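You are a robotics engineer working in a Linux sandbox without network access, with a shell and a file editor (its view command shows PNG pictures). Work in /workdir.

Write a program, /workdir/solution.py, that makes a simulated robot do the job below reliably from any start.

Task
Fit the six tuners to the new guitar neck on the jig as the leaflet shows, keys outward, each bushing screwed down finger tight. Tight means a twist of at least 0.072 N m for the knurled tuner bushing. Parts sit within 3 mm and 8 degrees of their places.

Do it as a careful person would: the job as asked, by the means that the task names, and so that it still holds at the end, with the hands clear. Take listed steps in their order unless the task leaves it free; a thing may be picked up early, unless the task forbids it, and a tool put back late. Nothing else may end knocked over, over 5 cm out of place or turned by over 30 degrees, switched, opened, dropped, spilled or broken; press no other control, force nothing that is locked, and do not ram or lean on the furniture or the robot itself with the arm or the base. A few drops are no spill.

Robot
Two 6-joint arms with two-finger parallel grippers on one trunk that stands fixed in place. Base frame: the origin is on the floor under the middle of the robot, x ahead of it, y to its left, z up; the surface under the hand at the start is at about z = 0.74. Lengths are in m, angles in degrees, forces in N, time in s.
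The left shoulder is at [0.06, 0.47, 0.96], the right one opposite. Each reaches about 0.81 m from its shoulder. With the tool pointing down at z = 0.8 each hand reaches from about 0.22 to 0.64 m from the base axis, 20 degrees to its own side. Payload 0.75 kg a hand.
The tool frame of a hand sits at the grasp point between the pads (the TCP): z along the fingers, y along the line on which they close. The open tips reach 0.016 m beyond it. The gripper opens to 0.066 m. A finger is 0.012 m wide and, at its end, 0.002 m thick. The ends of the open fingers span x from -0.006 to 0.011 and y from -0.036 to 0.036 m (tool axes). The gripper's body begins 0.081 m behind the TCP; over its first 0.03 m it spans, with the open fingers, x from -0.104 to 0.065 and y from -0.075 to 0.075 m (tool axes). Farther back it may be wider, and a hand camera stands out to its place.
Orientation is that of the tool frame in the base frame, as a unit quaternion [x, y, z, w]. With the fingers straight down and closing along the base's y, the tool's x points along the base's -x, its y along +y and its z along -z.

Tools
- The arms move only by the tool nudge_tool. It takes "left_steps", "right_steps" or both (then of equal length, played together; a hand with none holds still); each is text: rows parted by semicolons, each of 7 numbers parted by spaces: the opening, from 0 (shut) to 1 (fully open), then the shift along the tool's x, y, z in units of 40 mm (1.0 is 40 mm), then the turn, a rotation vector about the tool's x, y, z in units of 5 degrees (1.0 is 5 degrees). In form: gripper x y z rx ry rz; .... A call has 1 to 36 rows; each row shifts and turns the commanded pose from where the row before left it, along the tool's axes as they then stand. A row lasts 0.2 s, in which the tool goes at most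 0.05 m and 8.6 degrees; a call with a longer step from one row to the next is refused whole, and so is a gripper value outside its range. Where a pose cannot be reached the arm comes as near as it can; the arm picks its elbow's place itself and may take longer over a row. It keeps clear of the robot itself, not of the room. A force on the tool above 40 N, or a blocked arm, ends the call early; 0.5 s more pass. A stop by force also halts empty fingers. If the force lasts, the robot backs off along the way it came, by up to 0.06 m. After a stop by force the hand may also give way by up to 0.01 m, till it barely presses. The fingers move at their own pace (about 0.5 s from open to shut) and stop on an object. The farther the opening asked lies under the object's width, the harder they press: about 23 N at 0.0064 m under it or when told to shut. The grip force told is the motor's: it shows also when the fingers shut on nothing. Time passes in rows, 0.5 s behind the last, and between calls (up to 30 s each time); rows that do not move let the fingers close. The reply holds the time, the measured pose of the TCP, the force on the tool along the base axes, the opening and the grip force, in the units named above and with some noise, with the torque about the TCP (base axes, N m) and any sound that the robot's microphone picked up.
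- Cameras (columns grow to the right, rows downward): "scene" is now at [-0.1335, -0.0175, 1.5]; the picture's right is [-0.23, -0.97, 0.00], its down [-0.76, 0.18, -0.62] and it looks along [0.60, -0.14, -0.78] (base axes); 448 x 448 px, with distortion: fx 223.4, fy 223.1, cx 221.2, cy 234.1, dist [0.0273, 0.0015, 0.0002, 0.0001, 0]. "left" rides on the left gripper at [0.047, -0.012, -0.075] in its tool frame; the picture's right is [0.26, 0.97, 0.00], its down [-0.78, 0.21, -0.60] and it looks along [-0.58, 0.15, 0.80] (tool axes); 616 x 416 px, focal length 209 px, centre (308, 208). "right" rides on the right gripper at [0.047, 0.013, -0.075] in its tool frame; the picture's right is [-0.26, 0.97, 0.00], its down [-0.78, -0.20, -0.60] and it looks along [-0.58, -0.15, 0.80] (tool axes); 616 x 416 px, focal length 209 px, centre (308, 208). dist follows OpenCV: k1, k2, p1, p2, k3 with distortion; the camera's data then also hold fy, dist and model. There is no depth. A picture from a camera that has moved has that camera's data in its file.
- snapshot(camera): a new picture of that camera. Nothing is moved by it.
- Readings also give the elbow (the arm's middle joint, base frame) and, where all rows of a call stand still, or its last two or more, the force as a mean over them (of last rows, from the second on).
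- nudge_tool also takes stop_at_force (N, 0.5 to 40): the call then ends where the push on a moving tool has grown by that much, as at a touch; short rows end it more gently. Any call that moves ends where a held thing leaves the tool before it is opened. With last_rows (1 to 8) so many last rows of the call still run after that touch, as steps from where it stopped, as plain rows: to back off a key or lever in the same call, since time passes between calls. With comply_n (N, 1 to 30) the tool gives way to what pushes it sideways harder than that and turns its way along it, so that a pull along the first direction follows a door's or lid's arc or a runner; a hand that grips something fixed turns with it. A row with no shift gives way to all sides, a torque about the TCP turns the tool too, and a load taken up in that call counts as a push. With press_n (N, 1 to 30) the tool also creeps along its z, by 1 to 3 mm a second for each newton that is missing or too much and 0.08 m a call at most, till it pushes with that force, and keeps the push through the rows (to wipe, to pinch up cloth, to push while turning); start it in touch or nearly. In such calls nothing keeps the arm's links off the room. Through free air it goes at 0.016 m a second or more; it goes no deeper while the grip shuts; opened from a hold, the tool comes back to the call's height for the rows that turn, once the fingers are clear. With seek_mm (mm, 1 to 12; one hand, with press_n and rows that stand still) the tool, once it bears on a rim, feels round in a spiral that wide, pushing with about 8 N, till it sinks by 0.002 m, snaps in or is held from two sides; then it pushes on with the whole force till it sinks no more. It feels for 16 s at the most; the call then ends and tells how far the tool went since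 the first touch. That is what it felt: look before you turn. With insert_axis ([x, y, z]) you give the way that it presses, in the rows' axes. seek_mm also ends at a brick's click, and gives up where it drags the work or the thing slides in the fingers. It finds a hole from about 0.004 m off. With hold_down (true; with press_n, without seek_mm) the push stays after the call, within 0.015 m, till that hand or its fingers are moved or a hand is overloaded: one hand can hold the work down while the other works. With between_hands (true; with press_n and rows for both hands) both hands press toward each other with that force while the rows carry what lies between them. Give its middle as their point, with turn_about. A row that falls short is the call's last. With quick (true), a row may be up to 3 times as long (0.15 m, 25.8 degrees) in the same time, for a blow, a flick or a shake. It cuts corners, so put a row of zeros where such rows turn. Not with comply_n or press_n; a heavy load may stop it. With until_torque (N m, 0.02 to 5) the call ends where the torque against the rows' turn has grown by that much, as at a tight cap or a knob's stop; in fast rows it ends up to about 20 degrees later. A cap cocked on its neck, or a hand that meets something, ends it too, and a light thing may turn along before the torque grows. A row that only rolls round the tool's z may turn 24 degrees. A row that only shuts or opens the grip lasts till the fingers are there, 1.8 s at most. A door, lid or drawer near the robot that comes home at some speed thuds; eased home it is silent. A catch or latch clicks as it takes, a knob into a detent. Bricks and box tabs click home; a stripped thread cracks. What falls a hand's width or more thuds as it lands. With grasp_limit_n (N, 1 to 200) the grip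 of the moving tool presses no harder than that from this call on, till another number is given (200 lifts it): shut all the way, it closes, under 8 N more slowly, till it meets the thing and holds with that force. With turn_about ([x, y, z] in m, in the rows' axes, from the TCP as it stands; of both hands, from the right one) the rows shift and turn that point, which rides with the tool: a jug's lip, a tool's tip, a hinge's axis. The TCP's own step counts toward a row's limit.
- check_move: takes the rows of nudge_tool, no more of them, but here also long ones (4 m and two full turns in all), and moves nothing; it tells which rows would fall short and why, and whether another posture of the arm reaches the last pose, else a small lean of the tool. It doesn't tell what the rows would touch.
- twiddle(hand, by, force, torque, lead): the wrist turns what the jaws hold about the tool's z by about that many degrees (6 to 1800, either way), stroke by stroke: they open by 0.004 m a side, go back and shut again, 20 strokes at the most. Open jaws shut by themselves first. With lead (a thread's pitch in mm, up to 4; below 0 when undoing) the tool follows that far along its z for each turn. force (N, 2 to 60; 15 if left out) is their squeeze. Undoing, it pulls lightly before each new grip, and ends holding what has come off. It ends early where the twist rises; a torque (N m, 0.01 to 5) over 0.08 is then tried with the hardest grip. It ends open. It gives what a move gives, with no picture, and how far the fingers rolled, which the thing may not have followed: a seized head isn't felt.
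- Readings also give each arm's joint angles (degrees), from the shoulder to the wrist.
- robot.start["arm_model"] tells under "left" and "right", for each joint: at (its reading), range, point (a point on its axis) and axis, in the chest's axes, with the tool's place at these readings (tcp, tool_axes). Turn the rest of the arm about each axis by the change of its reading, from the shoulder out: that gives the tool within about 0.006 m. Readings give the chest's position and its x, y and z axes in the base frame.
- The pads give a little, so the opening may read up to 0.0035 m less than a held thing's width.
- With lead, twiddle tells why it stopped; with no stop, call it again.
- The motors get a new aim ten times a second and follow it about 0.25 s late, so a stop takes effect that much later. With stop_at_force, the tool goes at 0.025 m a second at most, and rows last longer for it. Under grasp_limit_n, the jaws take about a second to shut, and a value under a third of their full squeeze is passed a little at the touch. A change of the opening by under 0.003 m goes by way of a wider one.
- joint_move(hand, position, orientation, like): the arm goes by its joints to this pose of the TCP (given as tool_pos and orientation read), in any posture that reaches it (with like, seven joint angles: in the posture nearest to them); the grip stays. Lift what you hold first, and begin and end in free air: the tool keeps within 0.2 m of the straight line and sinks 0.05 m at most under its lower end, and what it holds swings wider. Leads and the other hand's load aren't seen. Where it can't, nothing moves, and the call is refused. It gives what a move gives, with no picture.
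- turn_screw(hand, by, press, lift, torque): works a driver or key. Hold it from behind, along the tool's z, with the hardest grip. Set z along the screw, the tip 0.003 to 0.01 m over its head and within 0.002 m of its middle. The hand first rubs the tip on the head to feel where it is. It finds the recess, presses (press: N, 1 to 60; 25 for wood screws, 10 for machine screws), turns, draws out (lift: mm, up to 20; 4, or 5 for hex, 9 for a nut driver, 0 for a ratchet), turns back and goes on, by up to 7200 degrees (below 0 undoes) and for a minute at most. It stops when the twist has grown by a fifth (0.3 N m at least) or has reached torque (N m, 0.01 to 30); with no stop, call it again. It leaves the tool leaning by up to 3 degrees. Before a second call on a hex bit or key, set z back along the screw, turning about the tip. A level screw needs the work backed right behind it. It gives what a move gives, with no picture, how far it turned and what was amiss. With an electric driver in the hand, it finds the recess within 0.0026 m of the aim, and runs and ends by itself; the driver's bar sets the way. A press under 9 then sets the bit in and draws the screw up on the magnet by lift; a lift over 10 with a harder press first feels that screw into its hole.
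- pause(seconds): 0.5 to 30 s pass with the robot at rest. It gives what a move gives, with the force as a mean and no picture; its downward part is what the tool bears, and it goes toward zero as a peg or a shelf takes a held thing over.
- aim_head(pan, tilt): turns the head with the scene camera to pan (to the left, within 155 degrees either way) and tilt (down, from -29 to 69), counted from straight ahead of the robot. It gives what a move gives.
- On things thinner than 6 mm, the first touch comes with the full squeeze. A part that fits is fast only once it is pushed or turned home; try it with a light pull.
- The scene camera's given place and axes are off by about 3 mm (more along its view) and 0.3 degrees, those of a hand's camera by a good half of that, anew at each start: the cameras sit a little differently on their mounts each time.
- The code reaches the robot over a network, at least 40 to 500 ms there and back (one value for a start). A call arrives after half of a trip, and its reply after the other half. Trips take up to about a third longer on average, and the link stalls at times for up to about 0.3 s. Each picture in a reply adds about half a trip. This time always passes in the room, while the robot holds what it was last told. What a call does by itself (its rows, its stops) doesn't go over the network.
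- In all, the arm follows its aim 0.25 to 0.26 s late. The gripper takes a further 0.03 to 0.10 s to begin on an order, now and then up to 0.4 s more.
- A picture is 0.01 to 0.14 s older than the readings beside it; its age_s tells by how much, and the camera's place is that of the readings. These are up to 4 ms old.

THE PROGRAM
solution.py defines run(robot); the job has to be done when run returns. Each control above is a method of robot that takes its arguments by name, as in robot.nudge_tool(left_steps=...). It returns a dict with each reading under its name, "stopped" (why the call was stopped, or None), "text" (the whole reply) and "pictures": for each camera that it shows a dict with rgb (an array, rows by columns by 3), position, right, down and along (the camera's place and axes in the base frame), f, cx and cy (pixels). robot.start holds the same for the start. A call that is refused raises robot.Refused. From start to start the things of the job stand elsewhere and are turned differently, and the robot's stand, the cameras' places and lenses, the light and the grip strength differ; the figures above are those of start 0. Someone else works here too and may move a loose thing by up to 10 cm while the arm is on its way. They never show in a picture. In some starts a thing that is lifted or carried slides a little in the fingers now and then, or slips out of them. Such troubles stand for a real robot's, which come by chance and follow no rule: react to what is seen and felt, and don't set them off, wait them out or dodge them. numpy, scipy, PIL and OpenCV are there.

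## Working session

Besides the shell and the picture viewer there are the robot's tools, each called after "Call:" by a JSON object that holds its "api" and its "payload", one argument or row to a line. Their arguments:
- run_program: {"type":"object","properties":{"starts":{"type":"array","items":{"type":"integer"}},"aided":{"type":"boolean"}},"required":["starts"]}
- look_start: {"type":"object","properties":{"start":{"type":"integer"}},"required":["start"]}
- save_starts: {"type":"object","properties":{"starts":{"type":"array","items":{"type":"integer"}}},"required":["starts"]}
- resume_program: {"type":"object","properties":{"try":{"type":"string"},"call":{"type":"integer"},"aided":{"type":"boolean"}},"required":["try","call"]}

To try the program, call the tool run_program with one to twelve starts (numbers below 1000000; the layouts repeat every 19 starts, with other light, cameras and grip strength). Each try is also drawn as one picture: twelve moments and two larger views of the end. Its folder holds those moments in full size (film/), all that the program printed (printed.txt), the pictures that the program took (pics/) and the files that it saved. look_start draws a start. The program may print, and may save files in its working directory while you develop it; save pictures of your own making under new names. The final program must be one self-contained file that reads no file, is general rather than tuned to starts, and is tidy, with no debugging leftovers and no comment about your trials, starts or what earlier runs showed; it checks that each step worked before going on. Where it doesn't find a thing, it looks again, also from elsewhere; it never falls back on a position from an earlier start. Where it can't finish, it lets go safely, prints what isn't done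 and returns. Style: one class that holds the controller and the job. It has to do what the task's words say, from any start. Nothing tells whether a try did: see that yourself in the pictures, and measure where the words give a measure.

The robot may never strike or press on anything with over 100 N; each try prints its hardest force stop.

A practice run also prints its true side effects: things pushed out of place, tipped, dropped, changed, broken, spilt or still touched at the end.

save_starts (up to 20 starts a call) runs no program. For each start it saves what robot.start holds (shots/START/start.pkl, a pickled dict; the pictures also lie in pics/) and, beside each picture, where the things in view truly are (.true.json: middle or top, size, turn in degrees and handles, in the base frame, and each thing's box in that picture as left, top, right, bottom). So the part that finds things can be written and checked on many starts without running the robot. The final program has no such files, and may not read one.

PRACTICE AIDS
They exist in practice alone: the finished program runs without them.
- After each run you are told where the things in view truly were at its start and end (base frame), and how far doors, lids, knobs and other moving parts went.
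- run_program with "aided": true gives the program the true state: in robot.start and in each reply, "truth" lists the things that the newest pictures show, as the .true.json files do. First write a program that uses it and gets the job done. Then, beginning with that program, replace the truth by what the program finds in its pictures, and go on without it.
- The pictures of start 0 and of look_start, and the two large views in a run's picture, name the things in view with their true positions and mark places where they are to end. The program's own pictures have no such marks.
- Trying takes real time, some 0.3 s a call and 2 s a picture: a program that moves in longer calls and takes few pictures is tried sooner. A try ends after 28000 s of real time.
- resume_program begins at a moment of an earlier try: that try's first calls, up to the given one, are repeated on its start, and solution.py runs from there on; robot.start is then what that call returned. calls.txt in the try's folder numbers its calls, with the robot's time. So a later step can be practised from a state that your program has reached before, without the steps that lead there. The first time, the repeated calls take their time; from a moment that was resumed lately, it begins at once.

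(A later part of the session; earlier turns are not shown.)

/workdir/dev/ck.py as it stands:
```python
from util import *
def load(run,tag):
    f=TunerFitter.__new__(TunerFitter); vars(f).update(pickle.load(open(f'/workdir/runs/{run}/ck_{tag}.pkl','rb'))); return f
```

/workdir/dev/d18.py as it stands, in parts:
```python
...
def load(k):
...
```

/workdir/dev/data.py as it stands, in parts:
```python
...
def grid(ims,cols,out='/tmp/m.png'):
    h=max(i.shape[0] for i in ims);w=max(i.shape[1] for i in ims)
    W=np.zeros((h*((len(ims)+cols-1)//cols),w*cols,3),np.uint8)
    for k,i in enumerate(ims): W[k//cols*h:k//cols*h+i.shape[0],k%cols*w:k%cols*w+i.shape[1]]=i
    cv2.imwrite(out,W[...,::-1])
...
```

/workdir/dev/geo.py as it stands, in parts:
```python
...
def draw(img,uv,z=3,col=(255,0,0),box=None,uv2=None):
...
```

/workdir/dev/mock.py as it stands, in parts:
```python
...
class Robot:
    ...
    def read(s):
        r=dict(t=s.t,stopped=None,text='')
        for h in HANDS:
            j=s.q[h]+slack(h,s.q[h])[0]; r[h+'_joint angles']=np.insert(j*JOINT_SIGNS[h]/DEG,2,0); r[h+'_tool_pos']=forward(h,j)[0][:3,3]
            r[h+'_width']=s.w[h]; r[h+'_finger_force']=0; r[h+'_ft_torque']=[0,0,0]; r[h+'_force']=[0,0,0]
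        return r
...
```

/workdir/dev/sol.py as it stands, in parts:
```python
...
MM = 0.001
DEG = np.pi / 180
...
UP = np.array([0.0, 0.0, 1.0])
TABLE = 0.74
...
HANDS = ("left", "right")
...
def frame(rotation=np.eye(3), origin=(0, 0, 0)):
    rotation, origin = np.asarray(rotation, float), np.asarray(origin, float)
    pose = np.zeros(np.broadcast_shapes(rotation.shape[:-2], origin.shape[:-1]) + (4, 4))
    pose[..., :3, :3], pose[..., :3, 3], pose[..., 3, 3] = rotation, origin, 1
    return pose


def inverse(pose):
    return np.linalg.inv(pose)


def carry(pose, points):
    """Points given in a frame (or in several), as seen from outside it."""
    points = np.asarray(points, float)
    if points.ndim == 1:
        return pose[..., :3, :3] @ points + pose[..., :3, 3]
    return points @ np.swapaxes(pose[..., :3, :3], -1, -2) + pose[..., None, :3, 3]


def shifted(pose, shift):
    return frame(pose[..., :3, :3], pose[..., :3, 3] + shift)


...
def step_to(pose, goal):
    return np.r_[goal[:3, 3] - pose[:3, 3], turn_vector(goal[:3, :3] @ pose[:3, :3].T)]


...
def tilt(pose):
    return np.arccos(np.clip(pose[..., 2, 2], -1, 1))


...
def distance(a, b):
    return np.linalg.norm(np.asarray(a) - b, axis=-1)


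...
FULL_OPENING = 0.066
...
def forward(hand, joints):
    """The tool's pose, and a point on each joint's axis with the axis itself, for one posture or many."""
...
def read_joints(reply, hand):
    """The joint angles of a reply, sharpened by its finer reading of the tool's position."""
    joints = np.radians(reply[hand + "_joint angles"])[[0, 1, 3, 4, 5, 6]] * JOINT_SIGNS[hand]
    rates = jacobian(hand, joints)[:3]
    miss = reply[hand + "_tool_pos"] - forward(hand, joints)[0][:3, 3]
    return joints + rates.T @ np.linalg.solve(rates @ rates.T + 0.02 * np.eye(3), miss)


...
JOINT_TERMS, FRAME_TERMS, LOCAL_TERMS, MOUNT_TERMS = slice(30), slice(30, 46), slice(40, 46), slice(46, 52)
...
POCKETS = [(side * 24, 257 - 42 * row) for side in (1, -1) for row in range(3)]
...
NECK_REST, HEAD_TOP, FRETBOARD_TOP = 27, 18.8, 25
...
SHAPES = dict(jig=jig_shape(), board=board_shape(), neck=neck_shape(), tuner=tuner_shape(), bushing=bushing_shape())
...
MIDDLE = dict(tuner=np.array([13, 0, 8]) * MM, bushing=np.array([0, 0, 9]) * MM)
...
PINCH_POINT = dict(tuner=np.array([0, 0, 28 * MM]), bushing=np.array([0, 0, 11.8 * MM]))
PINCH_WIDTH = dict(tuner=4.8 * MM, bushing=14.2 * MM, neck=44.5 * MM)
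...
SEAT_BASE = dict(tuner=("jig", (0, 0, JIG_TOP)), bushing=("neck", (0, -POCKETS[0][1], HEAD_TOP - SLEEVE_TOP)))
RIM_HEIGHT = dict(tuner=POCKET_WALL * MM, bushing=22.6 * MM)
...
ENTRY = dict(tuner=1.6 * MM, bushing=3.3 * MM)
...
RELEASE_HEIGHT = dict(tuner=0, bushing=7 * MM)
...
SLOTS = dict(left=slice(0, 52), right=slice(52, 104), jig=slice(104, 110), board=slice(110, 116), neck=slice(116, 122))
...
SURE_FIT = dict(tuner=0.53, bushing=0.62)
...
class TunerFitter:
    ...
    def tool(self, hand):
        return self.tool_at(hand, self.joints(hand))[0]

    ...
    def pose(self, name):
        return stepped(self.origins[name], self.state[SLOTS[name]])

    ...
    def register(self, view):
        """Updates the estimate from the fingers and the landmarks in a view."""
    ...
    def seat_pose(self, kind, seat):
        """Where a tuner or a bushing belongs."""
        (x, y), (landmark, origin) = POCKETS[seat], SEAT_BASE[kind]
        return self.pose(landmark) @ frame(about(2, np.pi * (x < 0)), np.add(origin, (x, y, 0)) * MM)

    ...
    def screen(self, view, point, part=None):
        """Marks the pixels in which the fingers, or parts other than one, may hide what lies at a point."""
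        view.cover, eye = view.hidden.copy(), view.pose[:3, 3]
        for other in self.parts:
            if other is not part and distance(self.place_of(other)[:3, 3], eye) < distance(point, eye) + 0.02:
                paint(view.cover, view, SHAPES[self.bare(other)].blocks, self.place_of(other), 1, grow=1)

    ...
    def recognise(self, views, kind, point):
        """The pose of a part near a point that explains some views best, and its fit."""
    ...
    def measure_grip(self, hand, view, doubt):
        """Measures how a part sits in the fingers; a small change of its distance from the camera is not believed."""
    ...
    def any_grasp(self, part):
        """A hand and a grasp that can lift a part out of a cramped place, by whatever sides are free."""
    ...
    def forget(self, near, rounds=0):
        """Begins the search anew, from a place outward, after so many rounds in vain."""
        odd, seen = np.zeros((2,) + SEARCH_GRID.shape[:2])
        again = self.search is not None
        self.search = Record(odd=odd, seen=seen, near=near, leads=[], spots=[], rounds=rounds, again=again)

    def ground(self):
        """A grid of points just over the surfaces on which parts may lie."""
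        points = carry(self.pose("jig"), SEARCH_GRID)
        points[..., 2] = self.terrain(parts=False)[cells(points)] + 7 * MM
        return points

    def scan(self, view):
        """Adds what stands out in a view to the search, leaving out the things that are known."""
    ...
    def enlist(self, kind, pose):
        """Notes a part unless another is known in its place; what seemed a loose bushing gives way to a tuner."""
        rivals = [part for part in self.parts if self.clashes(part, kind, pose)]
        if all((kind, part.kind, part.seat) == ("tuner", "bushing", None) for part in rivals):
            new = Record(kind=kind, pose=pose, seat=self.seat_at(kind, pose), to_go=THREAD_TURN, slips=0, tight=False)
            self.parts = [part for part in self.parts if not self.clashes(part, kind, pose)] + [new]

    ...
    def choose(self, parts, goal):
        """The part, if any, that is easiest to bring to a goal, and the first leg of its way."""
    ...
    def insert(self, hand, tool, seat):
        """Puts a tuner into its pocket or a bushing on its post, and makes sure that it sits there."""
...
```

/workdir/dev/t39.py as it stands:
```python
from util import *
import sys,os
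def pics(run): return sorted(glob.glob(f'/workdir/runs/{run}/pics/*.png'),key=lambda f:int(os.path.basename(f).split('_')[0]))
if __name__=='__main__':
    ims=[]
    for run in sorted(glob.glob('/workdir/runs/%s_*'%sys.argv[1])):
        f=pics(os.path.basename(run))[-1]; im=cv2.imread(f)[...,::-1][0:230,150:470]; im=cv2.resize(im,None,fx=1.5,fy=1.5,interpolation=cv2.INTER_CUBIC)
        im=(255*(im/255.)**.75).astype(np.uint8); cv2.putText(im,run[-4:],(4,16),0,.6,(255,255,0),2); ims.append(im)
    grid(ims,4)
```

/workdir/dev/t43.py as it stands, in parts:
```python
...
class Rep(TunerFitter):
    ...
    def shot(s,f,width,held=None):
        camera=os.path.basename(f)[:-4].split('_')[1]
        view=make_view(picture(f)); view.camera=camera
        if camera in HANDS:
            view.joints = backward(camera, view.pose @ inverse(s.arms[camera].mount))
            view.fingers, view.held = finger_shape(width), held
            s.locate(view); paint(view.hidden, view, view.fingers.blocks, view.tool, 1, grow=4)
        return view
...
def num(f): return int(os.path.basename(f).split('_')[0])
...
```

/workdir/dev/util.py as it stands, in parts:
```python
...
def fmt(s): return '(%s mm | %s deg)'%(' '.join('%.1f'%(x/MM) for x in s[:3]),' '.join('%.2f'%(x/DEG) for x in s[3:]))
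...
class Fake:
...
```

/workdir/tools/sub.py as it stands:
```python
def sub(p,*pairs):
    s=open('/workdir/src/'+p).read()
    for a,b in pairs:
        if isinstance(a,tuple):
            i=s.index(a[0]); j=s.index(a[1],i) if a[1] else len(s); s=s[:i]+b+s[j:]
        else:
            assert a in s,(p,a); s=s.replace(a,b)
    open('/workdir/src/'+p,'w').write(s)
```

```bash
cd /workdir/dev; cat > t46.py <<'EOF'
from t39 import *
rows=[]
for path in sorted(glob.glob('/workdir/runs/02[3-5]_*/views.pkl')):
    run=path.split('/')[-2]; D=pickle.load(open(path,'rb')); R={r[0]:r for r in D['replies']}
    for v in D['views']:
        if v['camera'] not in HANDS or v['joints'] is None: continue
        h=v['camera']; now=forward(h,v['joints'])[0]
        c=[k for k in R if k<v['call']]
        if not c: continue
        best=min(((distance(forward(h,read_joints(R[k][3],h))[0][:3,3],now[:3,3]),k) for k in c[-40:]))
        rows.append((run,v['number'],best[0]/MM,R[best[1]][1],v.get('agreement',{}),bool(v.get('held'))))
d=np.array([r[2] for r in rows]); print(len(d),np.percentile(d,[25,50,75,90,99,100]))
for r in rows:
    a={k:round(x,2) for k,x in r[4].items() if k!='fingers'}
    if r[2]>1.6 or (r[5] and a and max(a.values())<.5): print(r[:2],round(r[2],1),r[3],a,r[5])
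EOF
time python t46.py | tail -70
```

```text
('025_start104', 43) 1.8 nudge_tool {'neck': 0.34, 'jig': 0.65, 'board': 0.98} False
('025_start104', 44) 2.1 nudge_tool {'jig': 0.6, 'board': 0.99} True
('025_start104', 45) 2.1 nudge_tool {'jig': 0.7} True
('025_start104', 60) 2.6 nudge_tool {'neck': 0.54, 'jig': 0.48} True
('025_start104', 69) 1.7 nudge_tool {'neck': 0.63, 'board': 0.9} True
('025_start104', 85) 1.7 nudge_tool {} False
('025_start104', 91) 1.6 joint_move {} False
('025_start104', 105) 1.8 nudge_tool {'jig': 0.75, 'neck': 0.61} False
('025_start104', 119) 1.7 nudge_tool {'jig': 0.85, 'neck': 0.74} False
('025_start104', 133) 1.8 nudge_tool {'jig': 0.98, 'neck': 0.72} False
('025_start104', 138) 0.6 nudge_tool {'jig': 0.31} True
('025_start104', 157) 1.8 nudge_tool {'jig': 0.59, 'neck': 0.67} False
('025_start104', 158) 1.8 nudge_tool {'jig': 0.53, 'neck': 0.68} False
('025_start104', 178) 1.8 nudge_tool {'jig': 0.73, 'board': 0.99, 'neck': 0.61} False
('025_start105', 96) 3.0 joint_move {} False
('025_start105', 104) 3.5 joint_move {} False
('025_start105', 111) 2.8 joint_move {'board': 1.0, 'neck': 0.73} True
('025_start105', 120) 1.8 nudge_tool {'board': 0.98, 'neck': 0.72} True
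('025_start105', 164) 1.9 nudge_tool {'board': 1.0} False
('025_start106', 14) 2.2 nudge_tool {'board': 0.97} False
('025_start106', 51) 1.6 nudge_tool {'board': 1.0} False
('025_start108', 12) 2.7 nudge_tool {'board': 0.98} False
('025_start108', 120) 2.8 nudge_tool {'jig': 0.65, 'board': 0.98, 'neck': 0.73} True
('025_start108', 134) 2.9 nudge_tool {'jig': 0.73, 'neck': 0.66, 'board': 0.96} True
('025_start108', 146) 1.7 joint_move {'jig': 0.58, 'neck': 0.67} True
('025_start110', 14) 2.0 nudge_tool {'board': 0.9, 'jig': 0.87} False
('025_start110', 16) 1.6 nudge_tool {'board': 1.0} False
('025_start110', 22) 2.1 nudge_tool {'board': 0.93, 'jig': 0.89} False
('025_start110', 48) 1.6 nudge_tool {'neck': 0.69, 'jig': 0.65} True
('025_start110', 49) 1.7 nudge_tool {'board': 0.98, 'neck': 0.66} False
('025_start110', 50) 2.7 nudge_tool {'board': 0.98} True
('025_start110', 55) 1.7 nudge_tool {'board': 0.99, 'neck': 0.87} True
('025_start110', 58) 1.7 nudge_tool {'jig': 0.79, 'neck': 0.79} False
('025_start110', 72) 1.6 nudge_tool {'jig': 0.79, 'neck': 0.65} True
('025_start110', 77) 1.7 nudge_tool {'board': 0.98} False
('025_start110', 78) 1.7 nudge_tool {'board': 0.97} True
('025_start110', 119) 7.0 joint_move {'board': 0.99, 'neck': 0.72} True
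('025_start110', 127) 2.1 nudge_tool {'board': 0.99, 'neck': 0.77} False
('025_start110', 130) 1.6 nudge_tool {'board': 0.99, 'neck': 0.73} True
('025_start110', 136) 1.7 nudge_tool {'board': 0.99, 'neck': 0.69} False
('025_start110', 139) 1.8 nudge_tool {'board': 1.0, 'jig': 0.73} True
('025_start110', 148) 1.6 nudge_tool {'board': 0.97, 'jig': 0.71} False
('025_start110', 149) 1.7 nudge_tool {'neck': 0.5, 'board': 0.96, 'jig': 0.95} True
('025_start110', 152) 1.7 nudge_tool {'jig': 0.71, 'neck': 0.73} True
('025_start110', 154) 2.3 nudge_tool {'jig': 0.65, 'neck': 0.72} True
('025_start111', 26) 3.1 nudge_tool {'board': 0.97} False
('025_start111', 28) 1.7 nudge_tool {'board': 0.96, 'jig': 0.78, 'neck': 0.96} False
('025_start111', 34) 1.6 nudge_tool {'board': 1.0} False
('025_start111', 62) 1.6 joint_move {'jig': 0.72, 'board': 0.99} True
('025_start111', 70) 1.9 nudge_tool {'board': 0.98} False
('025_start111', 74) 1.8 nudge_tool {'jig': 0.68, 'neck': 0.72, 'board': 0.99} False
('025_start111', 143) 1.7 nudge_tool {'jig': 0.55, 'neck': 0.72, 'board': 0.99} False
('025_start111', 151) 1.9 joint_move {'jig': 0.62, 'neck': 0.67} True
('025_start111', 163) 2.0 nudge_tool {'neck': 0.69, 'jig': 0.58} True
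('025_start113', 38) 2.5 nudge_tool {'jig': 0.63} True
('025_start113', 46) 1.8 nudge_tool {'neck': 0.72, 'jig': 0.73} False
('025_start113', 65) 2.0 nudge_tool {'jig': 0.75} True
('025_start113', 142) 1.9 nudge_tool {'board': 1.0} False
('025_start113', 143) 1.7 nudge_tool {'board': 1.0} True
('025_start96', 31) 1.7 nudge_tool {'jig': 0.8, 'neck': 0.83, 'board': 0.99} False
('025_start96', 80) 1.8 joint_move {} False
('025_start96', 140) 2.1 nudge_tool {'jig': 0.66, 'neck': 0.75} True
('025_start96', 154) 3.6 nudge_tool {'jig': 0.81, 'neck': 0.79} False
('025_start97', 64) 2.5 nudge_tool {'jig': 0.81, 'board': 0.98} True
('025_start97', 94) 1.8 joint_move {} False
('025_start97', 108) 2.0 nudge_tool {'board': 0.99, 'neck': 0.73} True
('025_start99', 26) 2.1 nudge_tool {'board': 0.91} False
('025_start99', 64) 1.7 nudge_tool {'board': 1.0} True
('025_start99', 143) 4.5 joint_move {'jig': 0.54, 'neck': 0.42} True
('025_start99', 155) 0.4 nudge_tool {'jig': 0.42} True
real	0m41.584s
user	0m41.586s
sys	0m0.088s
```

```bash
cd /workdir/dev; sed -n '/^def read_joints/,+8p' sol.py; cat > t46.py <<'EOF'
from t39 import *
rows=[]
for path in sorted(glob.glob('/workdir/runs/025_*/views.pkl')):
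    run=path.split('/')[-2]; D=pickle.load(open(path,'rb')); R={r[0]:r for r in D['replies']}
    L=open(f'/workdir/runs/{run}/calls.txt').read().splitlines(); S=[(int(l.split()[0]),float(l.split()[1])) for l in L if 'snapshot' in l]
    for v in D['views']:
        if v['camera'] not in HANDS or v['joints'] is None: continue
        h=v['camera']; now=forward(h,v['joints'])[0]; call,t=S[v['number']-1]
        if call-1 not in R: continue
        r=R[call-1]; before=forward(h,read_joints(r[3],h))[0]
        nrows=r[2].get(h+'_steps','').count(';')+1
        rows.append((run,v['number'],distance(before[:3,3],now[:3,3])/MM,r[1],v.get('agreement',{}),bool(v.get('held')),step_to(before,now),t-r[3]['t'],nrows,r[3]['stopped']))
pickle.dump(rows,open('/tmp/r46.pkl','wb'))
for kind in ('nudge_tool','joint_move'):
    d=np.array([r[2] for r in rows if r[3]==kind]); print(kind,len(d),np.percentile(d,[25,50,75,90,99,100]))
for run in sorted({r[0] for r in rows}):
    d=np.array([r[2] for r in rows if r[0]==run]); print(run,np.percentile(d,[50,90,99]),np.mean([r[7] for r in rows if r[0]==run]).round(2))
for r in rows:
    a={k:round(x,2) for k,x in r[4].items() if k!='fingers'}
    if r[2]>2.4: print(r[:2],round(r[2],1),r[3],r[8],r[9],a,r[5],fmt(r[6]),round(r[7],1))
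EOF
time python t46.py | tail -70
```

```text
def read_joints(reply, hand):
    """The joint angles of a reply, sharpened by its finer reading of the tool's position."""
    joints = np.radians(reply[hand + "_joint angles"])[[0, 1, 3, 4, 5, 6]] * JOINT_SIGNS[hand]
    rates = jacobian(hand, joints)[:3]
    miss = reply[hand + "_tool_pos"] - forward(hand, joints)[0][:3, 3]
    return joints + rates.T @ np.linalg.solve(rates @ rates.T + 0.02 * np.eye(3), miss)


# The errors of an arm: five terms for each joint's reading, then small steps of the base,
nudge_tool 1671 [0.529 0.776 1.075 1.377 2.141 4.402]
joint_move 245 [0.584 0.836 1.072 1.382 3.774 6.994]
025_start100 [0.915 1.374 1.989] 0.18
025_start103 [0.705 1.24  2.432] 0.25
025_start104 [1.075 1.616 2.141] 0.17
025_start105 [0.538 1.004 2.672] 0.23
025_start106 [0.814 1.274 1.55 ] 0.23
025_start108 [0.584 0.963 2.747] 0.29
025_start110 [1.09  1.642 2.385] 0.38
025_start111 [0.851 1.467 1.961] 0.19
025_start113 [0.826 1.375 1.93 ] 0.17
025_start96 [0.709 1.281 1.985] 0.51
025_start97 [0.755 1.236 2.096] 0.24
025_start99 [0.661 1.27  2.178] 0.27
('025_start100', 174) 4.3 joint_move 1 None {'jig': 0.68, 'neck': 0.59} True (0.3 1.4 -4.0 mm | 0.24 0.13 0.09 deg) 0.2
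('025_start103', 118) 2.6 nudge_tool 1 None {'board': 0.98, 'neck': 0.77} True (0.9 0.5 2.3 mm | 0.23 -0.25 -0.06 deg) 0.3
('025_start103', 143) 2.6 nudge_tool 2 None {'jig': 0.51, 'neck': 0.84, 'board': 0.99} False (1.1 0.5 2.4 mm | 0.29 -0.25 -0.20 deg) 0.3
('025_start104', 60) 2.6 nudge_tool 14 None {'neck': 0.54, 'jig': 0.48} True (-1.5 1.2 -1.8 mm | 0.07 0.07 -0.03 deg) 0.1
('025_start105', 96) 3.2 joint_move 1 None {} False (-2.3 -0.5 -2.1 mm | -0.15 0.51 -0.24 deg) 0.2
('025_start105', 98) 2.6 joint_move 1 None {} False (-1.3 -0.5 -2.2 mm | -0.10 0.20 0.07 deg) 0.2
('025_start105', 111) 2.8 joint_move 1 None {'board': 1.0, 'neck': 0.73} True (-0.7 0.0 -2.7 mm | -0.08 0.12 -0.07 deg) 0.2
('025_start108', 12) 2.7 nudge_tool 25 None {'board': 0.98} False (-1.2 0.7 -2.4 mm | 0.15 0.44 -0.17 deg) 0.3
('025_start108', 120) 2.8 nudge_tool 2 None {'jig': 0.65, 'board': 0.98, 'neck': 0.73} True (0.7 0.8 2.5 mm | 0.37 -0.20 -0.46 deg) 0.3
('025_start108', 134) 3.5 nudge_tool 1 None {'jig': 0.73, 'neck': 0.66, 'board': 0.96} True (0.7 -1.3 3.2 mm | -0.29 -0.31 -0.13 deg) 0.3
('025_start110', 50) 2.7 nudge_tool 2 None {'board': 0.98} True (0.6 1.9 1.8 mm | 0.29 0.04 -0.10 deg) 0.3
('025_start110', 119) 7.0 joint_move 1 None {'board': 0.99, 'neck': 0.72} True (-0.5 -0.3 -7.0 mm | -0.24 0.53 -0.06 deg) 0.4
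('025_start111', 26) 3.1 nudge_tool 7 None {'board': 0.97} False (-1.1 0.5 -2.8 mm | 0.16 0.41 -0.07 deg) 0.2
('025_start113', 38) 2.5 nudge_tool 24 None {'jig': 0.63} True (-0.1 0.5 -2.4 mm | 0.19 0.27 -0.30 deg) 0.2
('025_start96', 154) 4.4 nudge_tool 2 None {'jig': 0.81, 'neck': 0.79} False (1.5 1.8 3.7 mm | 0.57 -0.43 0.32 deg) 0.5
('025_start97', 64) 2.5 nudge_tool 1 None {'jig': 0.81, 'board': 0.98} True (0.0 -0.3 2.5 mm | -0.23 -0.12 -0.01 deg) 0.3
('025_start99', 143) 4.5 joint_move 1 None {'jig': 0.54, 'neck': 0.42} True (-0.7 0.5 -4.4 mm | 0.22 0.23 0.07 deg) 0.2
real	0m1.352s
user	0m1.357s
sys	0m0.037s
```

```bash
cd /workdir/dev; cat > t47.py <<'EOF'
from t43 import *
rows=pickle.load(open('/tmp/r46.pkl','rb'))
for run in sorted({r[0] for r in rows})[:6]:
    for kind in ('nudge_tool','joint_move'):
        d=np.array([r[6][:3] for r in rows if r[0]==run and r[3]==kind])/MM; print(run,kind,len(d),np.median(d,0),1.48*np.median(abs(d-np.median(d,0)),0))
st=pickle.load(open('/workdir/shots/1023/start.pkl','rb')); f=Rep(Fake(st)); P={num(p):p for p in pics('028_start1023')}
f.state,f.spread,f.origins,f.arms=pickle.load(open('/tmp/st.pkl','rb')); f.neck_laid=True
f.parts=[Record(kind='tuner',seat=k,pose=None) for k in range(6)]+[Record(kind='bushing',seat=0,pose=None)]
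part=None; ims=[]
for n in (568,570,576,578,588,590):
    v=f.shot(P[n],PINCH_WIDTH['bushing'],True)
    if n==590:
        terms=np.arange(len(f.state))[SLOTS['right']][LOCAL_TERMS]; f.spread[terms,terms]+=np.r_[[3*MM]*3,[2*DEG]*3]**2
    f.register(v)
    if n==568: continue
    if part is None:
        part=Record(kind='bushing',grip=inverse(v.tool)@frame(origin=carry(v.tool,[0.002,0,.012])-PINCH_POINT['bushing'])); f.arms['right'].held=part
        for k in range(3): print(f.measure_grip('right',v,3))
    fit=f.measure_grip('right',v,1); pose=v.tool@part.grip
    print(n,round(fit,2),(pose-f.seat_pose('bushing',1))[:3,3]/MM,'axis',pose[:3,2],'tool',v.tool[:3,3]/MM)
    ims.append(draw(v,[(SHAPES['bushing'],pose,(0,255,255))]+[(SHAPES['post'],f.seat_pose('tuner',k),(0,255,0)) for k in range(6)],5,((300,155),40)))
    ims.append(draw(v,[],5,((300,155),40)))
grid(ims[0::2][:4]+ims[1::2][:4],4)
EOF
python t47.py; sed -n '/^def aiming_spots/,+22p' sol.py; grep -n "^AIM\|^RIM_HEIGHT\|PLUNGE\b.*=\|^ENTRY\|^DEPTH_BLUR\|^CAPTURE" sol.py
```

```text
025_start100 nudge_tool 153 [-0.043 -0.028  0.132] [1.056 0.445 0.281]
025_start100 joint_move 26 [-0.325  0.029  0.052] [0.988 0.493 0.251]
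025_start103 nudge_tool 143 [ 0.329  0.089 -0.212] [0.314 0.405 0.458]
025_start103 joint_move 21 [ 0.448 -0.04  -0.192] [0.171 0.479 0.193]
025_start104 nudge_tool 142 [-0.714  0.297 -0.01 ] [0.493 0.492 0.329]
025_start104 joint_move 25 [-0.701  0.303 -0.142] [0.328 0.17  0.24 ]
025_start105 nudge_tool 140 [-0.197  0.09   0.025] [0.276 0.395 0.3  ]
025_start105 joint_move 21 [-0.379  0.19  -0.056] [0.441 0.257 0.301]
025_start106 nudge_tool 124 [ 0.109  0.355 -0.322] [0.294 0.432 0.484]
025_start106 joint_move 18 [ 0.006  0.306 -0.447] [0.394 0.291 0.365]
025_start108 nudge_tool 142 [-0.001 -0.175  0.1  ] [0.278 0.354 0.463]
025_start108 joint_move 17 [-0.05  -0.031  0.025] [0.198 0.312 0.301]
0.910889311035715
0.9124410030787735
0.9127040599567555
570 0.9 [-0.281 -7.731 25.063] axis [0.024 0.017 1.   ] tool [606.122 -22.211 826.768]
576 0.93 [ 1.594  3.217 21.422] axis [-0.004 -0.007  1.   ] tool [608.196 -12.99  822.91 ]
578 0.94 [ 0.976  0.339 27.579] axis [ 0.004 -0.     1.   ] tool [607.894 -14.663 829.142]
588 0.92 [ 0.678  2.035 21.662] axis [-0.014 -0.012  1.   ] tool [607.313 -13.083 823.101]
590 0.93 [-1.239  1.004 24.757] axis [0.002 0.002 1.   ] tool [605.741 -13.774 826.335]
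def aiming_spots(kind, sight):
    """Shifts by which the aim at a seat may be off, mostly along the line of sight, and their chances."""
    draws, along = lattice(*[np.linspace(-3.2, 3.2, 21)] * 2), unit(sight * (1, 1, 0))
    shifts = (draws * AIMING_ERROR[kind] + AIMING_BIAS[kind]) @ [along, np.cross(UP, along)]
    return shifts, (1 + (draws ** 2).sum(1) / 5) ** -3.5


def capture(kind, spots, landings):
    """How likely a part goes in from each of some landings, for each spot at which its seat may be."""
    return np.exp(-(distance(spots[:, :2], landings[:, None, :2]) / CAPTURE[kind]) ** 4)


def askew(pose):
    """How far a part's axis is from the vertical, be it upright or upside down."""
    return np.minimum(tilt(pose), np.pi - tilt(pose))


def levelled(kind, pose, heights):
    """A nearly level pose of a part, set flat on the surface that lies nearest to its foot."""
    pose = swung(pose, np.cross(pose[:3, 2], UP * np.sign(pose[2, 2])), carry(pose, SHAPES[kind].corners.mean(0)))
    corners = carry(pose, SHAPES[kind].corners)
    drops = heights[cells(corners)] - corners[:, 2].min()
    return shifted(pose, drops[abs(drops).argmin()] * UP)
556:RIM_HEIGHT = dict(tuner=POCKET_WALL * MM, bushing=22.6 * MM)
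557:PLUNGE = dict(tuner=5.5 * MM, bushing=8.5 * MM)
558:ENTRY = dict(tuner=1.6 * MM, bushing=3.3 * MM)
559:CAPTURE = dict(tuner=0.8 * MM, bushing=1.8 * MM)
560:AIMING_ERROR = dict(tuner=np.array([0.7, 0.55]) * MM, bushing=np.array([1.7, 0.7]) * MM)
561:AIMING_BIAS = dict(tuner=0, bushing=np.array([0.45, 0]) * MM)
562:DEPTH_BLUR = dict(tuner=0.8 * MM, bushing=2.5 * MM)
571:AIM = dict(tuner=0.4 * MM, bushing=0.6 * MM)
```

View /tmp/m.png

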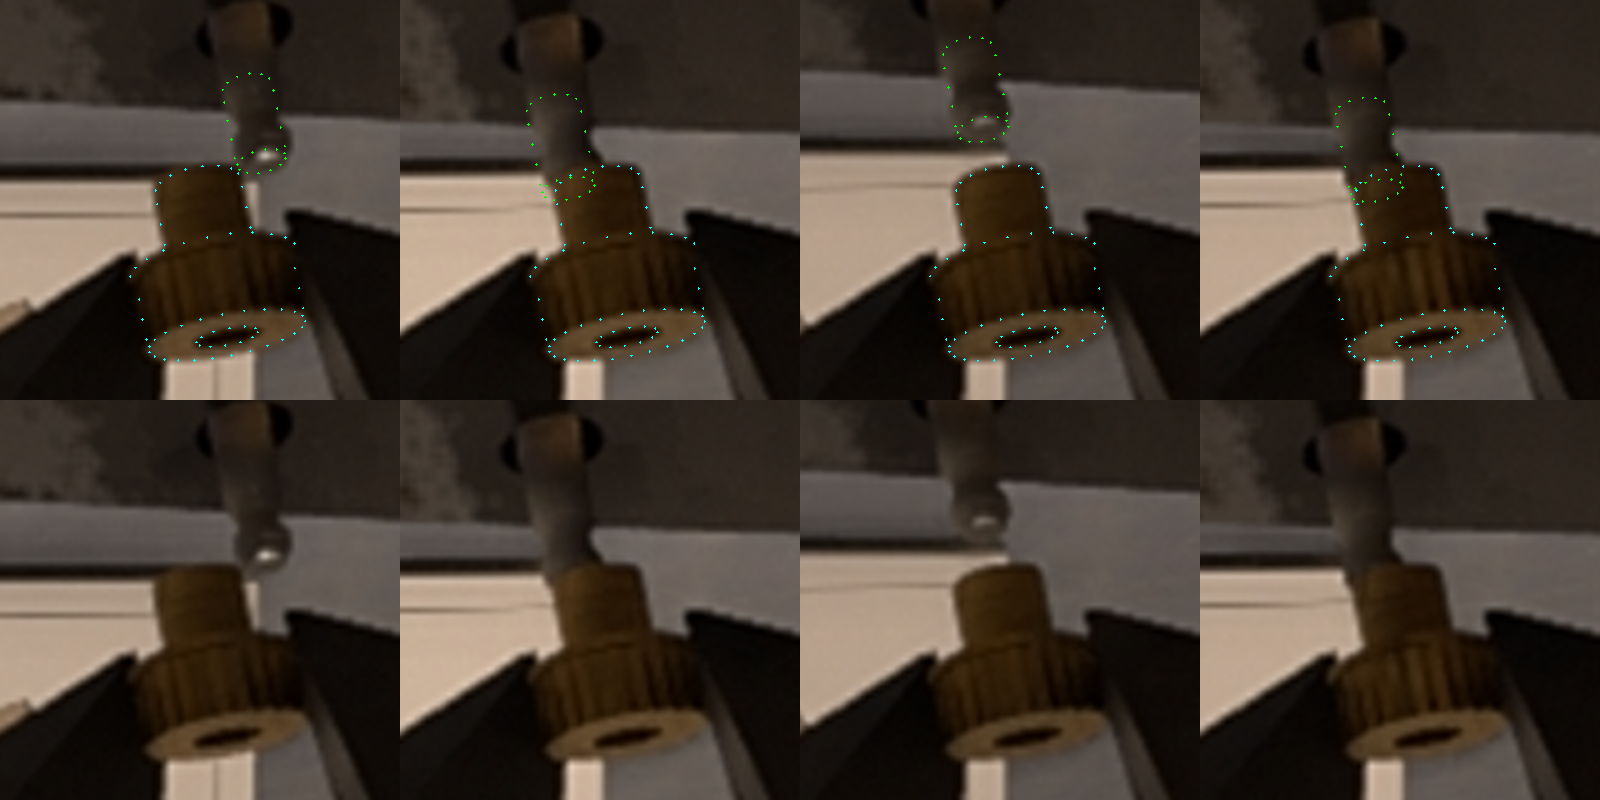

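```bash
cd /workdir/dev; grep -l pause ../runs/*/calls.txt | head; sed -n '/    def things/,/    def tightness/p' sol.py | head -60; sed -n '/^def oddness/,/^def [a-z_]*(/p' sol.py; sed -n '/    def look_at/,/^    def [a-z_]*(/p' sol.py; sed -n '/^def misplacement/,+10p' sol.py; cat ins.py | head -30
cat > t48.py <<'EOF'
from t43 import *
st=pickle.load(open('/workdir/shots/1023/start.pkl','rb')); f=Rep(Fake(st)); P={num(p):p for p in pics('028_start1023')}
f.state,f.spread,f.origins,f.arms=pickle.load(open('/tmp/st.pkl','rb')); f.neck_laid=True; f.stand=frame(origin=(.45,.3,TABLE+NECK_REST*MM))
f.parts=[Record(kind='tuner',seat=k,pose=None) for k in range(6)]+[Record(kind='bushing',seat=0,pose=None)]
V={}
point=carry(f.seat_pose('bushing',1),MIDDLE['bushing'])
for n in (600,603,605):
    V[n]=v=f.shot(P[n],FULL_OPENING); f.register(v); f.screen(v,point)
for pair in ((603,605),(603,600)):
    for kind in SURE_FIT:
        pose,fit=f.recognise([V[n] for n in pair],kind,point); print(pair,kind,round(fit,2),(pose-f.seat_pose('bushing',1))[:3,3]/MM,tilt(pose)/DEG)
f.forget(point)
for n in (607,610,612,614,617,620,622):
    v=f.shot(P[n],FULL_OPENING); f.register(v); f.scan(v); pts=f.ground()
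    sc=cv2.GaussianBlur(f.search.odd/(f.search.seen+5)*.5,(0,0),3); near=distance(pts[...,:2],point[:2]+[.004,.006])<.01
    print(n,sc[near].max(),f.search.seen[near].mean())
EOF
python t48.py
```

```text
../runs/005_start0/calls.txt
../runs/005_start16/calls.txt
../runs/005_start9/calls.txt
../runs/017_start7/calls.txt
    def things(self, parts):
        """The shapes and poses of the landmarks and of some parts."""
        landmarks = [(SHAPES[name], self.pose(name)) for name in LANDMARKS]
        return landmarks + [(SHAPES[part.kind], self.place_of(part)) for part in parts]

    def terrain(self, without=None, parts=True):
        """A map of the heights of all that stands on the table, a millimetre to a cell."""
        things = self.things([part for part in self.parts if parts and part is not without])
        things += [(SHAPES["stand"], self.stand), (SHAPES["leaflet"], self.pose("jig"))]
        heights = np.full(MAP_SIZE, TABLE, np.float32)
        for corners in sorted((carry(pose, item.corners) for body, pose in things for item in body.blocks),
                              key=lambda corners: corners[:, 2].max()):
            cv2.fillConvexPoly(heights, cv2.convexHull(np.stack(cells(corners)[::-1], 1)), float(corners[:, 2].max()))
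        return cv2.dilate(heights, np.ones((4, 4)))

    def rough_readings(self, hand, tools):
        errors = self.state[SLOTS[hand]]
        return backward(hand, shifted(tools, -errors[FRAME_TERMS][:3])) - errors[:6]

    def strain(self, hand, tools):
        """How awkward tool poses are for an arm; endless where it cannot take them."""
        costs = np.full(tools.shape[:-2], np.inf)
        lean = np.pi - tilt(tools)
        likely = lean < 62 * DEG
        joints = self.rough_readings(hand, tools[likely])
        room = np.minimum(leeway(joints), leeway(self.rough_readings(hand, shifted(tools[likely], 0.05 * UP))))
        awkward = (0.5 * (lean[likely] / (45 * DEG)) ** 2 + np.exp(-room / (4 * DEG))
                   + 2 * np.exp(-(joints[:, 2] - 37 * DEG) / (10 * DEG)) + 0.15 * (joints[:, 5] / np.pi * 2) ** 2
                   + 0.5 * np.maximum(tools[likely][:, 2, 0], 0) + 4 * tools[likely][:, 2, 1] ** 2)
        able = (room > 0) & (abs(tools[likely][:, 2, 1]) < 0.45)
        near = able & (tools[likely][:, 0, 3] < 0.4)
        read = forward(hand, joints[near])[0]
        able[near] = np.minimum(beam_gap(hand, read), beam_gap(hand, backed(read))) > BEAM_GAP
        costs[likely] = np.where(able, awkward, np.inf)
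        return costs

    def tightness(self, hand, tools, opening, terrain):
def oddness(view, points, hidden):
    """How much a grid of points stands out in a view from all that runs straight through it, and how well they show."""
    pixels = project(view, points)
    seen = cv2.erode(shows(view, pixels, hidden).astype(np.uint8), np.ones((3, 3)))
    shades = cv2.GaussianBlur(tones(sample(view.image, pixels) + 14), (0, 0), 0.8) * np.float32((1.5, 1.5, 1))
    lines, unseen = (np.ones((1, 21)), np.ones((21, 1))), 9 * (1 - seen[..., None].astype(np.float32))
    above = shades - np.maximum(*[cv2.morphologyEx(shades + unseen, cv2.MORPH_OPEN, line) for line in lines])
    below = np.minimum(*[cv2.morphologyEx(shades - unseen, cv2.MORPH_CLOSE, line) for line in lines]) - shades
    odd = np.clip(np.linalg.norm(np.maximum(np.maximum(above, below), 0), axis=2) / 0.4 - 0.2, 0, 1)
    sight = view.pose[:3, 3] - points
    return odd, seen * sight[..., 2] ** 2 / np.linalg.norm(sight, axis=-1) ** 4


def turned_to(view, point, pitch, size):
    def look_at(self, target, reach, sight=-UP, hands=HANDS, heading=None):
        hand, tool = self.vantage(hands, target, reach, sight, heading)
        self.travel(hand, tool, FULL_OPENING)
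        view = self.look(hand)
        self.scan(view)
        return view

    # ------------------------------------------------------------ searching

    def get_bearings(self):
def misplacement(kind, pose, heights):
    """What it takes off a pose's fit that the part would float or sink into things."""
    return max(abs(clearance(kind, pose, heights)) - 3 * MM, 0) / 0.1


def cores(kind, pose):
    """The middles of the blocks of which a part is made."""
    return carry(pose, [item.corners.mean(0) for item in SHAPES[kind].blocks])


def aiming_spots(kind, sight):
import sys; sys.path.insert(0,'/workdir/dev')
from util import *
run,a,b=sys.argv[1],int(sys.argv[2]),int(sys.argv[3])
D=pickle.load(open('/workdir/runs/%s/views.pkl'%run,'rb'))
for v in D['views']:
    if a<=v['number']<=b and v.get('held'):
        k,p,s=v['parts'][v['held'][0]]
        T=[t for t in v['truth'] if KIND.get(t['name'])==k]
        if not T: continue
        t=min(T,key=lambda t:distance(t['centre'],p[:3,3]))
        seats=[v['marks']['jig']@frame(about(2,np.pi*(x<0)),np.array([x,y,21+18*(k=='bushing')])*MM) for x,y in POCKETS]
        seat=min(seats,key=lambda q:distance(q[:3,3],p[:3,3]))
        U=[u for u in v['truth'] if KIND.get(u['name'])=='tuner']; u=min(U,key=lambda u:distance(tpose(u)[:3,3],seat[:3,3])) if U else None
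        rel=(tpose(t)[:3,3]-tpose(u)[:3,3])/MM if u and k=='bushing' else ''
        g=inverse(v['tool'])@p
        print(v['number'],fmt(step_to(spun_like(seat,p) if k=='bushing' else seat,p)),t['centre'],t['tilt'],t['foot_top_z'],'true rel',rel,'w%.1f'%(v['width']/MM),'pinch',(carry(g,PINCH_POINT[k])/MM).round(1),{k[0]:round(a,2) for k,a in v['agreement'].items()})
(603, 605) tuner 0.36 [-9.907 34.347 25.929] 59.1008190828405
(603, 605) bushing 0.93 [4.946 8.976 8.112] 0.02155366902856693
(603, 600) tuner 0.31 [-2.573  2.193 17.909] 114.88101874855177
(603, 600) bushing 0.91 [4.994 9.062 7.648] 0.03940157530620473
607 0.04815188576746854 2.7646691336245834
610 0.04815188576746854 2.5400345594368057
612 0.04103833135265876 3.5565727302283268
614 0.04103833135265876 3.314727343693458
617 0.04103833135265876 3.5111465933021604
620 0.04103833135265876 3.613111694953356
622 0.04862436702344176 7.799144077564909
```

```bash
cd /workdir/dev; grep -c pause ../runs/017_start7/calls.txt; grep -B1 -A1 pause ../runs/017_start7/calls.txt | head -8; sed -n '/^def clear_of/,+6p' sol.py
cat >> t48.py <<'EOF'
pose,fit=f.recognise([V[603],V[605]],'bushing',point); f.enlist('bushing',pose); part=f.parts[-1]; print(part.seat)
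goal = shifted(f.seat_pose('bushing', 1), RELEASE_HEIGHT['bushing'] * UP)
t=time.time(); p,leg=f.choose([part],goal); print(leg and (leg.hand,leg.legs,leg.cost,180-tilt(leg.tool)/DEG),time.time()-t)
try: print(f.any_grasp(part)[0])
except Mishap as e: print(e)
EOF
python t48.py | tail -3
cat > t49.py <<'EOF'
from t39 import *
rows=[]
for path in sorted(glob.glob('/workdir/runs/02[2-5]_*/views.pkl')):
    run=path.split('/')[-2]; D=pickle.load(open(path,'rb'))
    for v in D['views']:
        if not v.get('held') or 'neck' not in v['marks']: continue
        k,p,s=v['parts'][v['held'][0]]; lm,o=SEAT_BASE[k]
        d=min(((p-v['marks'][lm]@frame(origin=np.add(o,(x,y,0))*MM))[:3,3] for x,y in POCKETS),key=np.linalg.norm)
        if np.hypot(*d[:2])<.02 and d[2]<RIM_HEIGHT[k]-ENTRY[k]+1*MM: rows.append((k,np.hypot(*d[:2])/MM,run,v['number'],d/MM))
for k in SURE_FIT:
    d=[r[1] for r in rows if r[0]==k]; print(k,len(d),np.percentile(d,[50,90,99,100]))
for r in rows:
    if r[1]>3.2: print(r)
EOF
python t49.py
```

```text
30
413 690.4 s nudge_tool
414 691.8 s pause
415 693.2 s pause
416 694.7 s pause
417 696.1 s nudge_tool
--
424 711.2 s nudge_tool
425 712.6 s pause
def clear_of(points, places, radius):
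    """Which points lie, seen from above, beyond a radius of all the places."""
    x, y = np.moveaxis(points[..., :2], -1, 0).astype(np.float32)
    clear = np.ones(x.shape, bool)
    for place in np.float32(places):
        clear &= (x - place[0]) ** 2 + (y - place[1]) ** 2 > radius ** 2
    return clear
None
('right', 1, np.float64(2.794175808404715), np.float64(46.001571842211405)) 0.031130075454711914
right
tuner 11 [1.165 1.383 1.587 1.61 ]
bushing 165 [0.791 1.877 3.721 4.579]
('bushing', np.float64(4.578927593347538), '024_start85', 174, array([-4.329, -1.492, 14.251]))
('bushing', np.float64(3.5707532828546107), '024_start85', 201, array([-3.571, -0.027, 13.587]))
('bushing', np.float64(3.9885915481320895), '024_start85', 868, array([-3.579, -1.76 , 14.748]))
('bushing', np.float64(3.209969350667111), '024_start85', 1329, array([ 3.186,  0.395, 16.155]))
('bushing', np.float64(3.2239676593034865), '024_start92', 245, array([-2.332,  2.226, 13.898]))
('bushing', np.float64(3.2485815015953987), '025_start104', 116, array([ 3.091, -0.999, 14.497]))
('bushing', np.float64(3.3087728266962304), '025_start104', 130, array([ 2.577, -2.076, 15.559]))
('bushing', np.float64(3.257894825136337), '025_start104', 171, array([ 3.235, -0.385, 16.72 ]))
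```

```bash
cd /workdir; python - <<'EOF'
import sys,pickle; sys.path.insert(0,'/workdir/tools'); sys.path.insert(0,'/workdir/dev')
from sub import sub
import glob
for p in glob.glob('/workdir/runs/017_start7/*'): print(p)
try:
    D=pickle.load(open('/workdir/runs/017_start7/views.pkl','rb'))
    R=D['replies']; idx=[i for i,r in enumerate(R) if r[1]=='pause']
    print(R[idx[0]])
    for i in idx[:30]:
        a,b=R[i-1][3],R[i][3]
        print(R[i-1][1],[[round((y-x)*1000,1) for x,y in zip(a[h+'_tool_pos'],b[h+'_tool_pos'])] for h in ('left','right')],[ (a[h+'_width'],b[h+'_width']) for h in ('left','right')])
except Exception as e: print(e)
EOF
cat dev/mock.py | head -90
```

```text
/workdir/runs/017_start7/log.txt
/workdir/runs/017_start7/calls.txt
/workdir/runs/017_start7/views.pkl
/workdir/runs/017_start7/solution.py
/workdir/runs/017_start7/printed.txt
/workdir/runs/017_start7/film.png
(325, 'pause', {'seconds': 0.5}, {'stopped': None, 't': 691.8, 'left_tool_pos': [0.3063, 0.4758, 0.9921], 'left_orientation': [0.032, 0.999, 0.023, -0.003], 'left_force': [0.5, 0.0, 0.4], 'left_mean force': [0.06, -0.03, -0.07], 'left_ft_torque': [0.0, -0.01, -0.01], 'left_width': 0.0656, 'left_finger_force': 0.1, 'left_joint angles': [0.8, -19.5, 0.0, 123.2, -2.7, 76.6, -2.3], 'left_elbow': [0.0157, 0.4691, 1.2644], 'right_tool_pos': [0.4778, -0.1551, 0.8061], 'right_orientation': [0.12, 0.992, 0.016, -0.016], 'right_force': [14.3, 10.0, -6.2], 'right_mean force': [13.67, 10.67, -5.92], 'right_ft_torque': [-0.06, 0.31, 0.01], 'right_width': 0.0141, 'right_finger_force': 17.1, 'right_joint angles': [36.0, 44.2, 0.0, 71.0, 2.9, 65.0, 48.5], 'right_elbow': [0.2638, -0.3223, 1.1331], 'chest position': [0.0003, 0.0002, 0.9599], 'chest axes': [[1.0, 0.0, -0.0001], [0.0, 1.0, 0.0], [0.0001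, 0.0, 1.0]], 'head pan, tilt': [-15.7, 54.9]})
nudge_tool [[0.0, 0.0, 0.0], [-0.1, 0.0, 0.0]] [(0.0656, 0.0656), (0.0141, 0.0141)]
pause [[0.0, 0.0, 0.0], [0.0, 0.0, 0.1]] [(0.0656, 0.0656), (0.0141, 0.0141)]
pause [[0.0, 0.0, 0.0], [0.0, 0.0, 0.1]] [(0.0656, 0.0656), (0.0141, 0.0141)]
nudge_tool [[0.0, 0.0, 0.0], [-0.1, 0.0, 0.0]] [(0.0656, 0.0656), (0.0138, 0.0138)]
pause [[0.0, 0.0, 0.0], [0.0, -0.1, 0.1]] [(0.0656, 0.0656), (0.0138, 0.0138)]
pause [[0.0, 0.0, 0.0], [0.0, 0.0, 0.1]] [(0.0656, 0.0656), (0.0138, 0.0138)]
nudge_tool [[0.0, 0.0, 0.0], [0.0, 0.0, 0.0]] [(0.0656, 0.0656), (0.014, 0.014)]
pause [[0.0, 0.0, 0.0], [0.0, -0.1, 0.1]] [(0.0656, 0.0656), (0.014, 0.014)]
pause [[0.0, 0.0, 0.0], [0.0, 0.0, 0.1]] [(0.0656, 0.0656), (0.014, 0.014)]
nudge_tool [[0.0, 0.0, 0.0], [-0.1, -0.1, 0.1]] [(0.0656, 0.0656), (0.0136, 0.0136)]
pause [[0.0, 0.0, 0.0], [0.0, 0.0, 0.0]] [(0.0656, 0.0656), (0.0136, 0.0136)]
pause [[0.0, 0.0, 0.0], [0.0, 0.0, 0.1]] [(0.0656, 0.0656), (0.0136, 0.0136)]
nudge_tool [[0.0, 0.0, 0.0], [-0.2, -0.1, 0.2]] [(0.0656, 0.0656), (0.0126, 0.0126)]
pause [[0.0, 0.0, 0.0], [-0.1, -0.1, 0.0]] [(0.0656, 0.0656), (0.0126, 0.0126)]
pause [[0.0, 0.0, 0.0], [-0.2, 0.0, 0.1]] [(0.0656, 0.0656), (0.0126, 0.0126)]
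nudge_tool [[0.0, 0.0, 0.0], [0.0, -0.1, 0.1]] [(0.0656, 0.0656), (0.013, 0.013)]
pause [[0.0, 0.0, 0.0], [-0.1, 0.0, 0.2]] [(0.0656, 0.0656), (0.013, 0.013)]
pause [[0.0, 0.0, 0.0], [0.0, 0.0, 0.2]] [(0.0656, 0.0656), (0.013, 0.013)]
nudge_tool [[0.0, 0.0, 0.0], [0.0, -0.1, 0.1]] [(0.0656, 0.0656), (0.0129, 0.0129)]
pause [[0.0, 0.0, 0.0], [0.0, 0.0, 0.2]] [(0.0656, 0.0656), (0.0129, 0.0129)]
pause [[0.0, 0.0, 0.0], [0.0, 0.0, 0.2]] [(0.0656, 0.0656), (0.0129, 0.0129)]
nudge_tool [[0.0, 0.0, 0.0], [-0.1, -0.1, 0.1]] [(0.0656, 0.0656), (0.0133, 0.0133)]
pause [[0.0, 0.0, 0.0], [-0.1, 0.0, 0.1]] [(0.0656, 0.0656), (0.0133, 0.0132)]
pause [[0.0, 0.0, 0.0], [-0.1, -0.1, 0.2]] [(0.0656, 0.0656), (0.0132, 0.0132)]
nudge_tool [[0.0, 0.0, 0.0], [0.0, -0.1, 0.0]] [(0.0656, 0.0656), (0.0137, 0.0137)]
pause [[0.0, 0.0, 0.0], [0.0, 0.0, 0.1]] [(0.0656, 0.0656), (0.0137, 0.0137)]
pause [[0.0, 0.0, 0.0], [-0.1, 0.0, 0.1]] [(0.0656, 0.0656), (0.0137, 0.0137)]
nudge_tool [[0.0, 0.0, 0.0], [0.0, 0.0, 0.1]] [(0.0656, 0.0656), (0.0132, 0.0132)]
pause [[0.0, 0.0, 0.0], [-0.2, 0.0, 0.1]] [(0.0656, 0.0656), (0.0132, 0.0132)]
pause [[0.0, 0.0, 0.0], [-0.1, -0.1, 0.1]] [(0.0656, 0.0656), (0.0132, 0.0132)]
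"""Runs the job's control flow against ideal kinematics with stubbed vision, from a ck_parts checkpoint."""
import sys,os; os.makedirs('/tmp/mock',exist_ok=True)
from ck import *
exec(open('/workdir/dev/harness.py').read().replace('def fmt','def fmt_').replace('fmt(','fmt_(').replace('def tpose','def tpose_'))
from scipy.spatial.transform import Rotation
class Robot:
    class Refused(Exception): pass
    def __init__(s): s.q={h:backward(h,frame(leaning(0,0),SHOULDER[h]+PARKING)) for h in HANDS}; s.w={h:.066 for h in HANDS}; s.t=0; s.start=s.read()
    def read(s):
        r=dict(t=s.t,stopped=None,text='')
        for h in HANDS:
            j=s.q[h]+slack(h,s.q[h])[0]; r[h+'_joint angles']=np.insert(j*JOINT_SIGNS[h]/DEG,2,0); r[h+'_tool_pos']=forward(h,j)[0][:3,3]
            r[h+'_width']=s.w[h]; r[h+'_finger_force']=0; r[h+'_ft_torque']=[0,0,0]; r[h+'_force']=[0,0,0]
        return r
    def joint_move(s,hand,position,orientation,like): s.q[hand]=np.delete(like,2)*DEG*JOINT_SIGNS[hand]; s.t+=1.2; return s.read()
    def aim_head(s,**k): return s.read()
    def nudge_tool(s,left_steps=None,right_steps=None,**k):
        h='left' if left_steps else 'right'; T=forward(h,s.q[h])[0]
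        for row in (left_steps or right_steps).split(';'):
            v=np.array(row.split(),float); assert 0<=v[0]<=1 and np.linalg.norm(v[1:4])*40<50 and np.linalg.norm(v[4:])*5<8.6,row
            T=T@frame(turn(v[4:]*5*DEG),v[1:4]*.04); s.t+=.2
            if v[0]==0 and s.w[h]>0:
                p=s.f.tool(h)[:3,3]; near=min(s.f.parts,key=lambda a:distance(carry(s.f.place_of(a),PINCH_POINT[a.kind]),p))
                if s.f.arms[h].held is None: s.w[h]=PINCH_WIDTH[near.kind if distance(s.f.place_of(near)[:3,3],p)<.05 else 'neck']
            elif v[0]: s.w[h]=v[0]*.066
        s.q[h]=backward(h,T); s.t+=.9; return s.read()
class Mock(Dev):
    def look(s,c): s.drift(c,s.joints(c)); return Record(camera=c,agreement=dict(jig=.8,neck=.8,board=.9),pose=s.tool(c),tool=s.tool(c),hidden=np.zeros((9,9),np.uint8))
    snapshot=lambda s,c: None
    def scan(s,v): pass
    def screen(s,*a): pass
    def seek_landmark(s,*a): pass
    def finish(s): pass
    def checkpoint(s,t): pass
    def follow_lead(s): return False
    def rest_part(s,views,kind,pose,floor): return pose,.9
    def match_part(s,views,name,pose,spread): s.last_seated=shifted(pose,-SEAT_PLAY[name][0]*MM*UP),.9; return s.last_seated
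    def measure_grip(s,*a): return .9
    def check_neck(s): s.expect('neck',s.neck_seat(),sliding(1,.1)); super().check_neck()
if __name__=='__main__':
  for run in sys.argv[1:]:
    os.chdir('/tmp/mock'); old=load(run,'parts') if '/' not in run else load(*run.split('/')); r=Robot(); f=Mock.__new__(Mock); vars(f).update(vars(old)); r.f=f
    f.calls=0;f.t=0;f.views=[];f.replies=[];f.truth=None;f.depth=0;f.logf=open('/tmp/mock/%s.txt'%run.replace('/','_'),'w'); f.robot=Spy(r,f); f.reply=r.start
    f.oriented,f.inspected,f.patience,f.setbacks=True,False,10,0; f.forget(f.pose('board')[:3,3])
    for p in f.parts: p.to_go=THREAD_TURN; p.slips=0
    for h in HANDS: f.lose_aim(h); f.arms[h].bias[:]=0
    t=time.process_time(); f.work(); print(run,'sim %.0f cpu %.0f calls %d'%(r.t,time.process_time()-t,f.calls))
```

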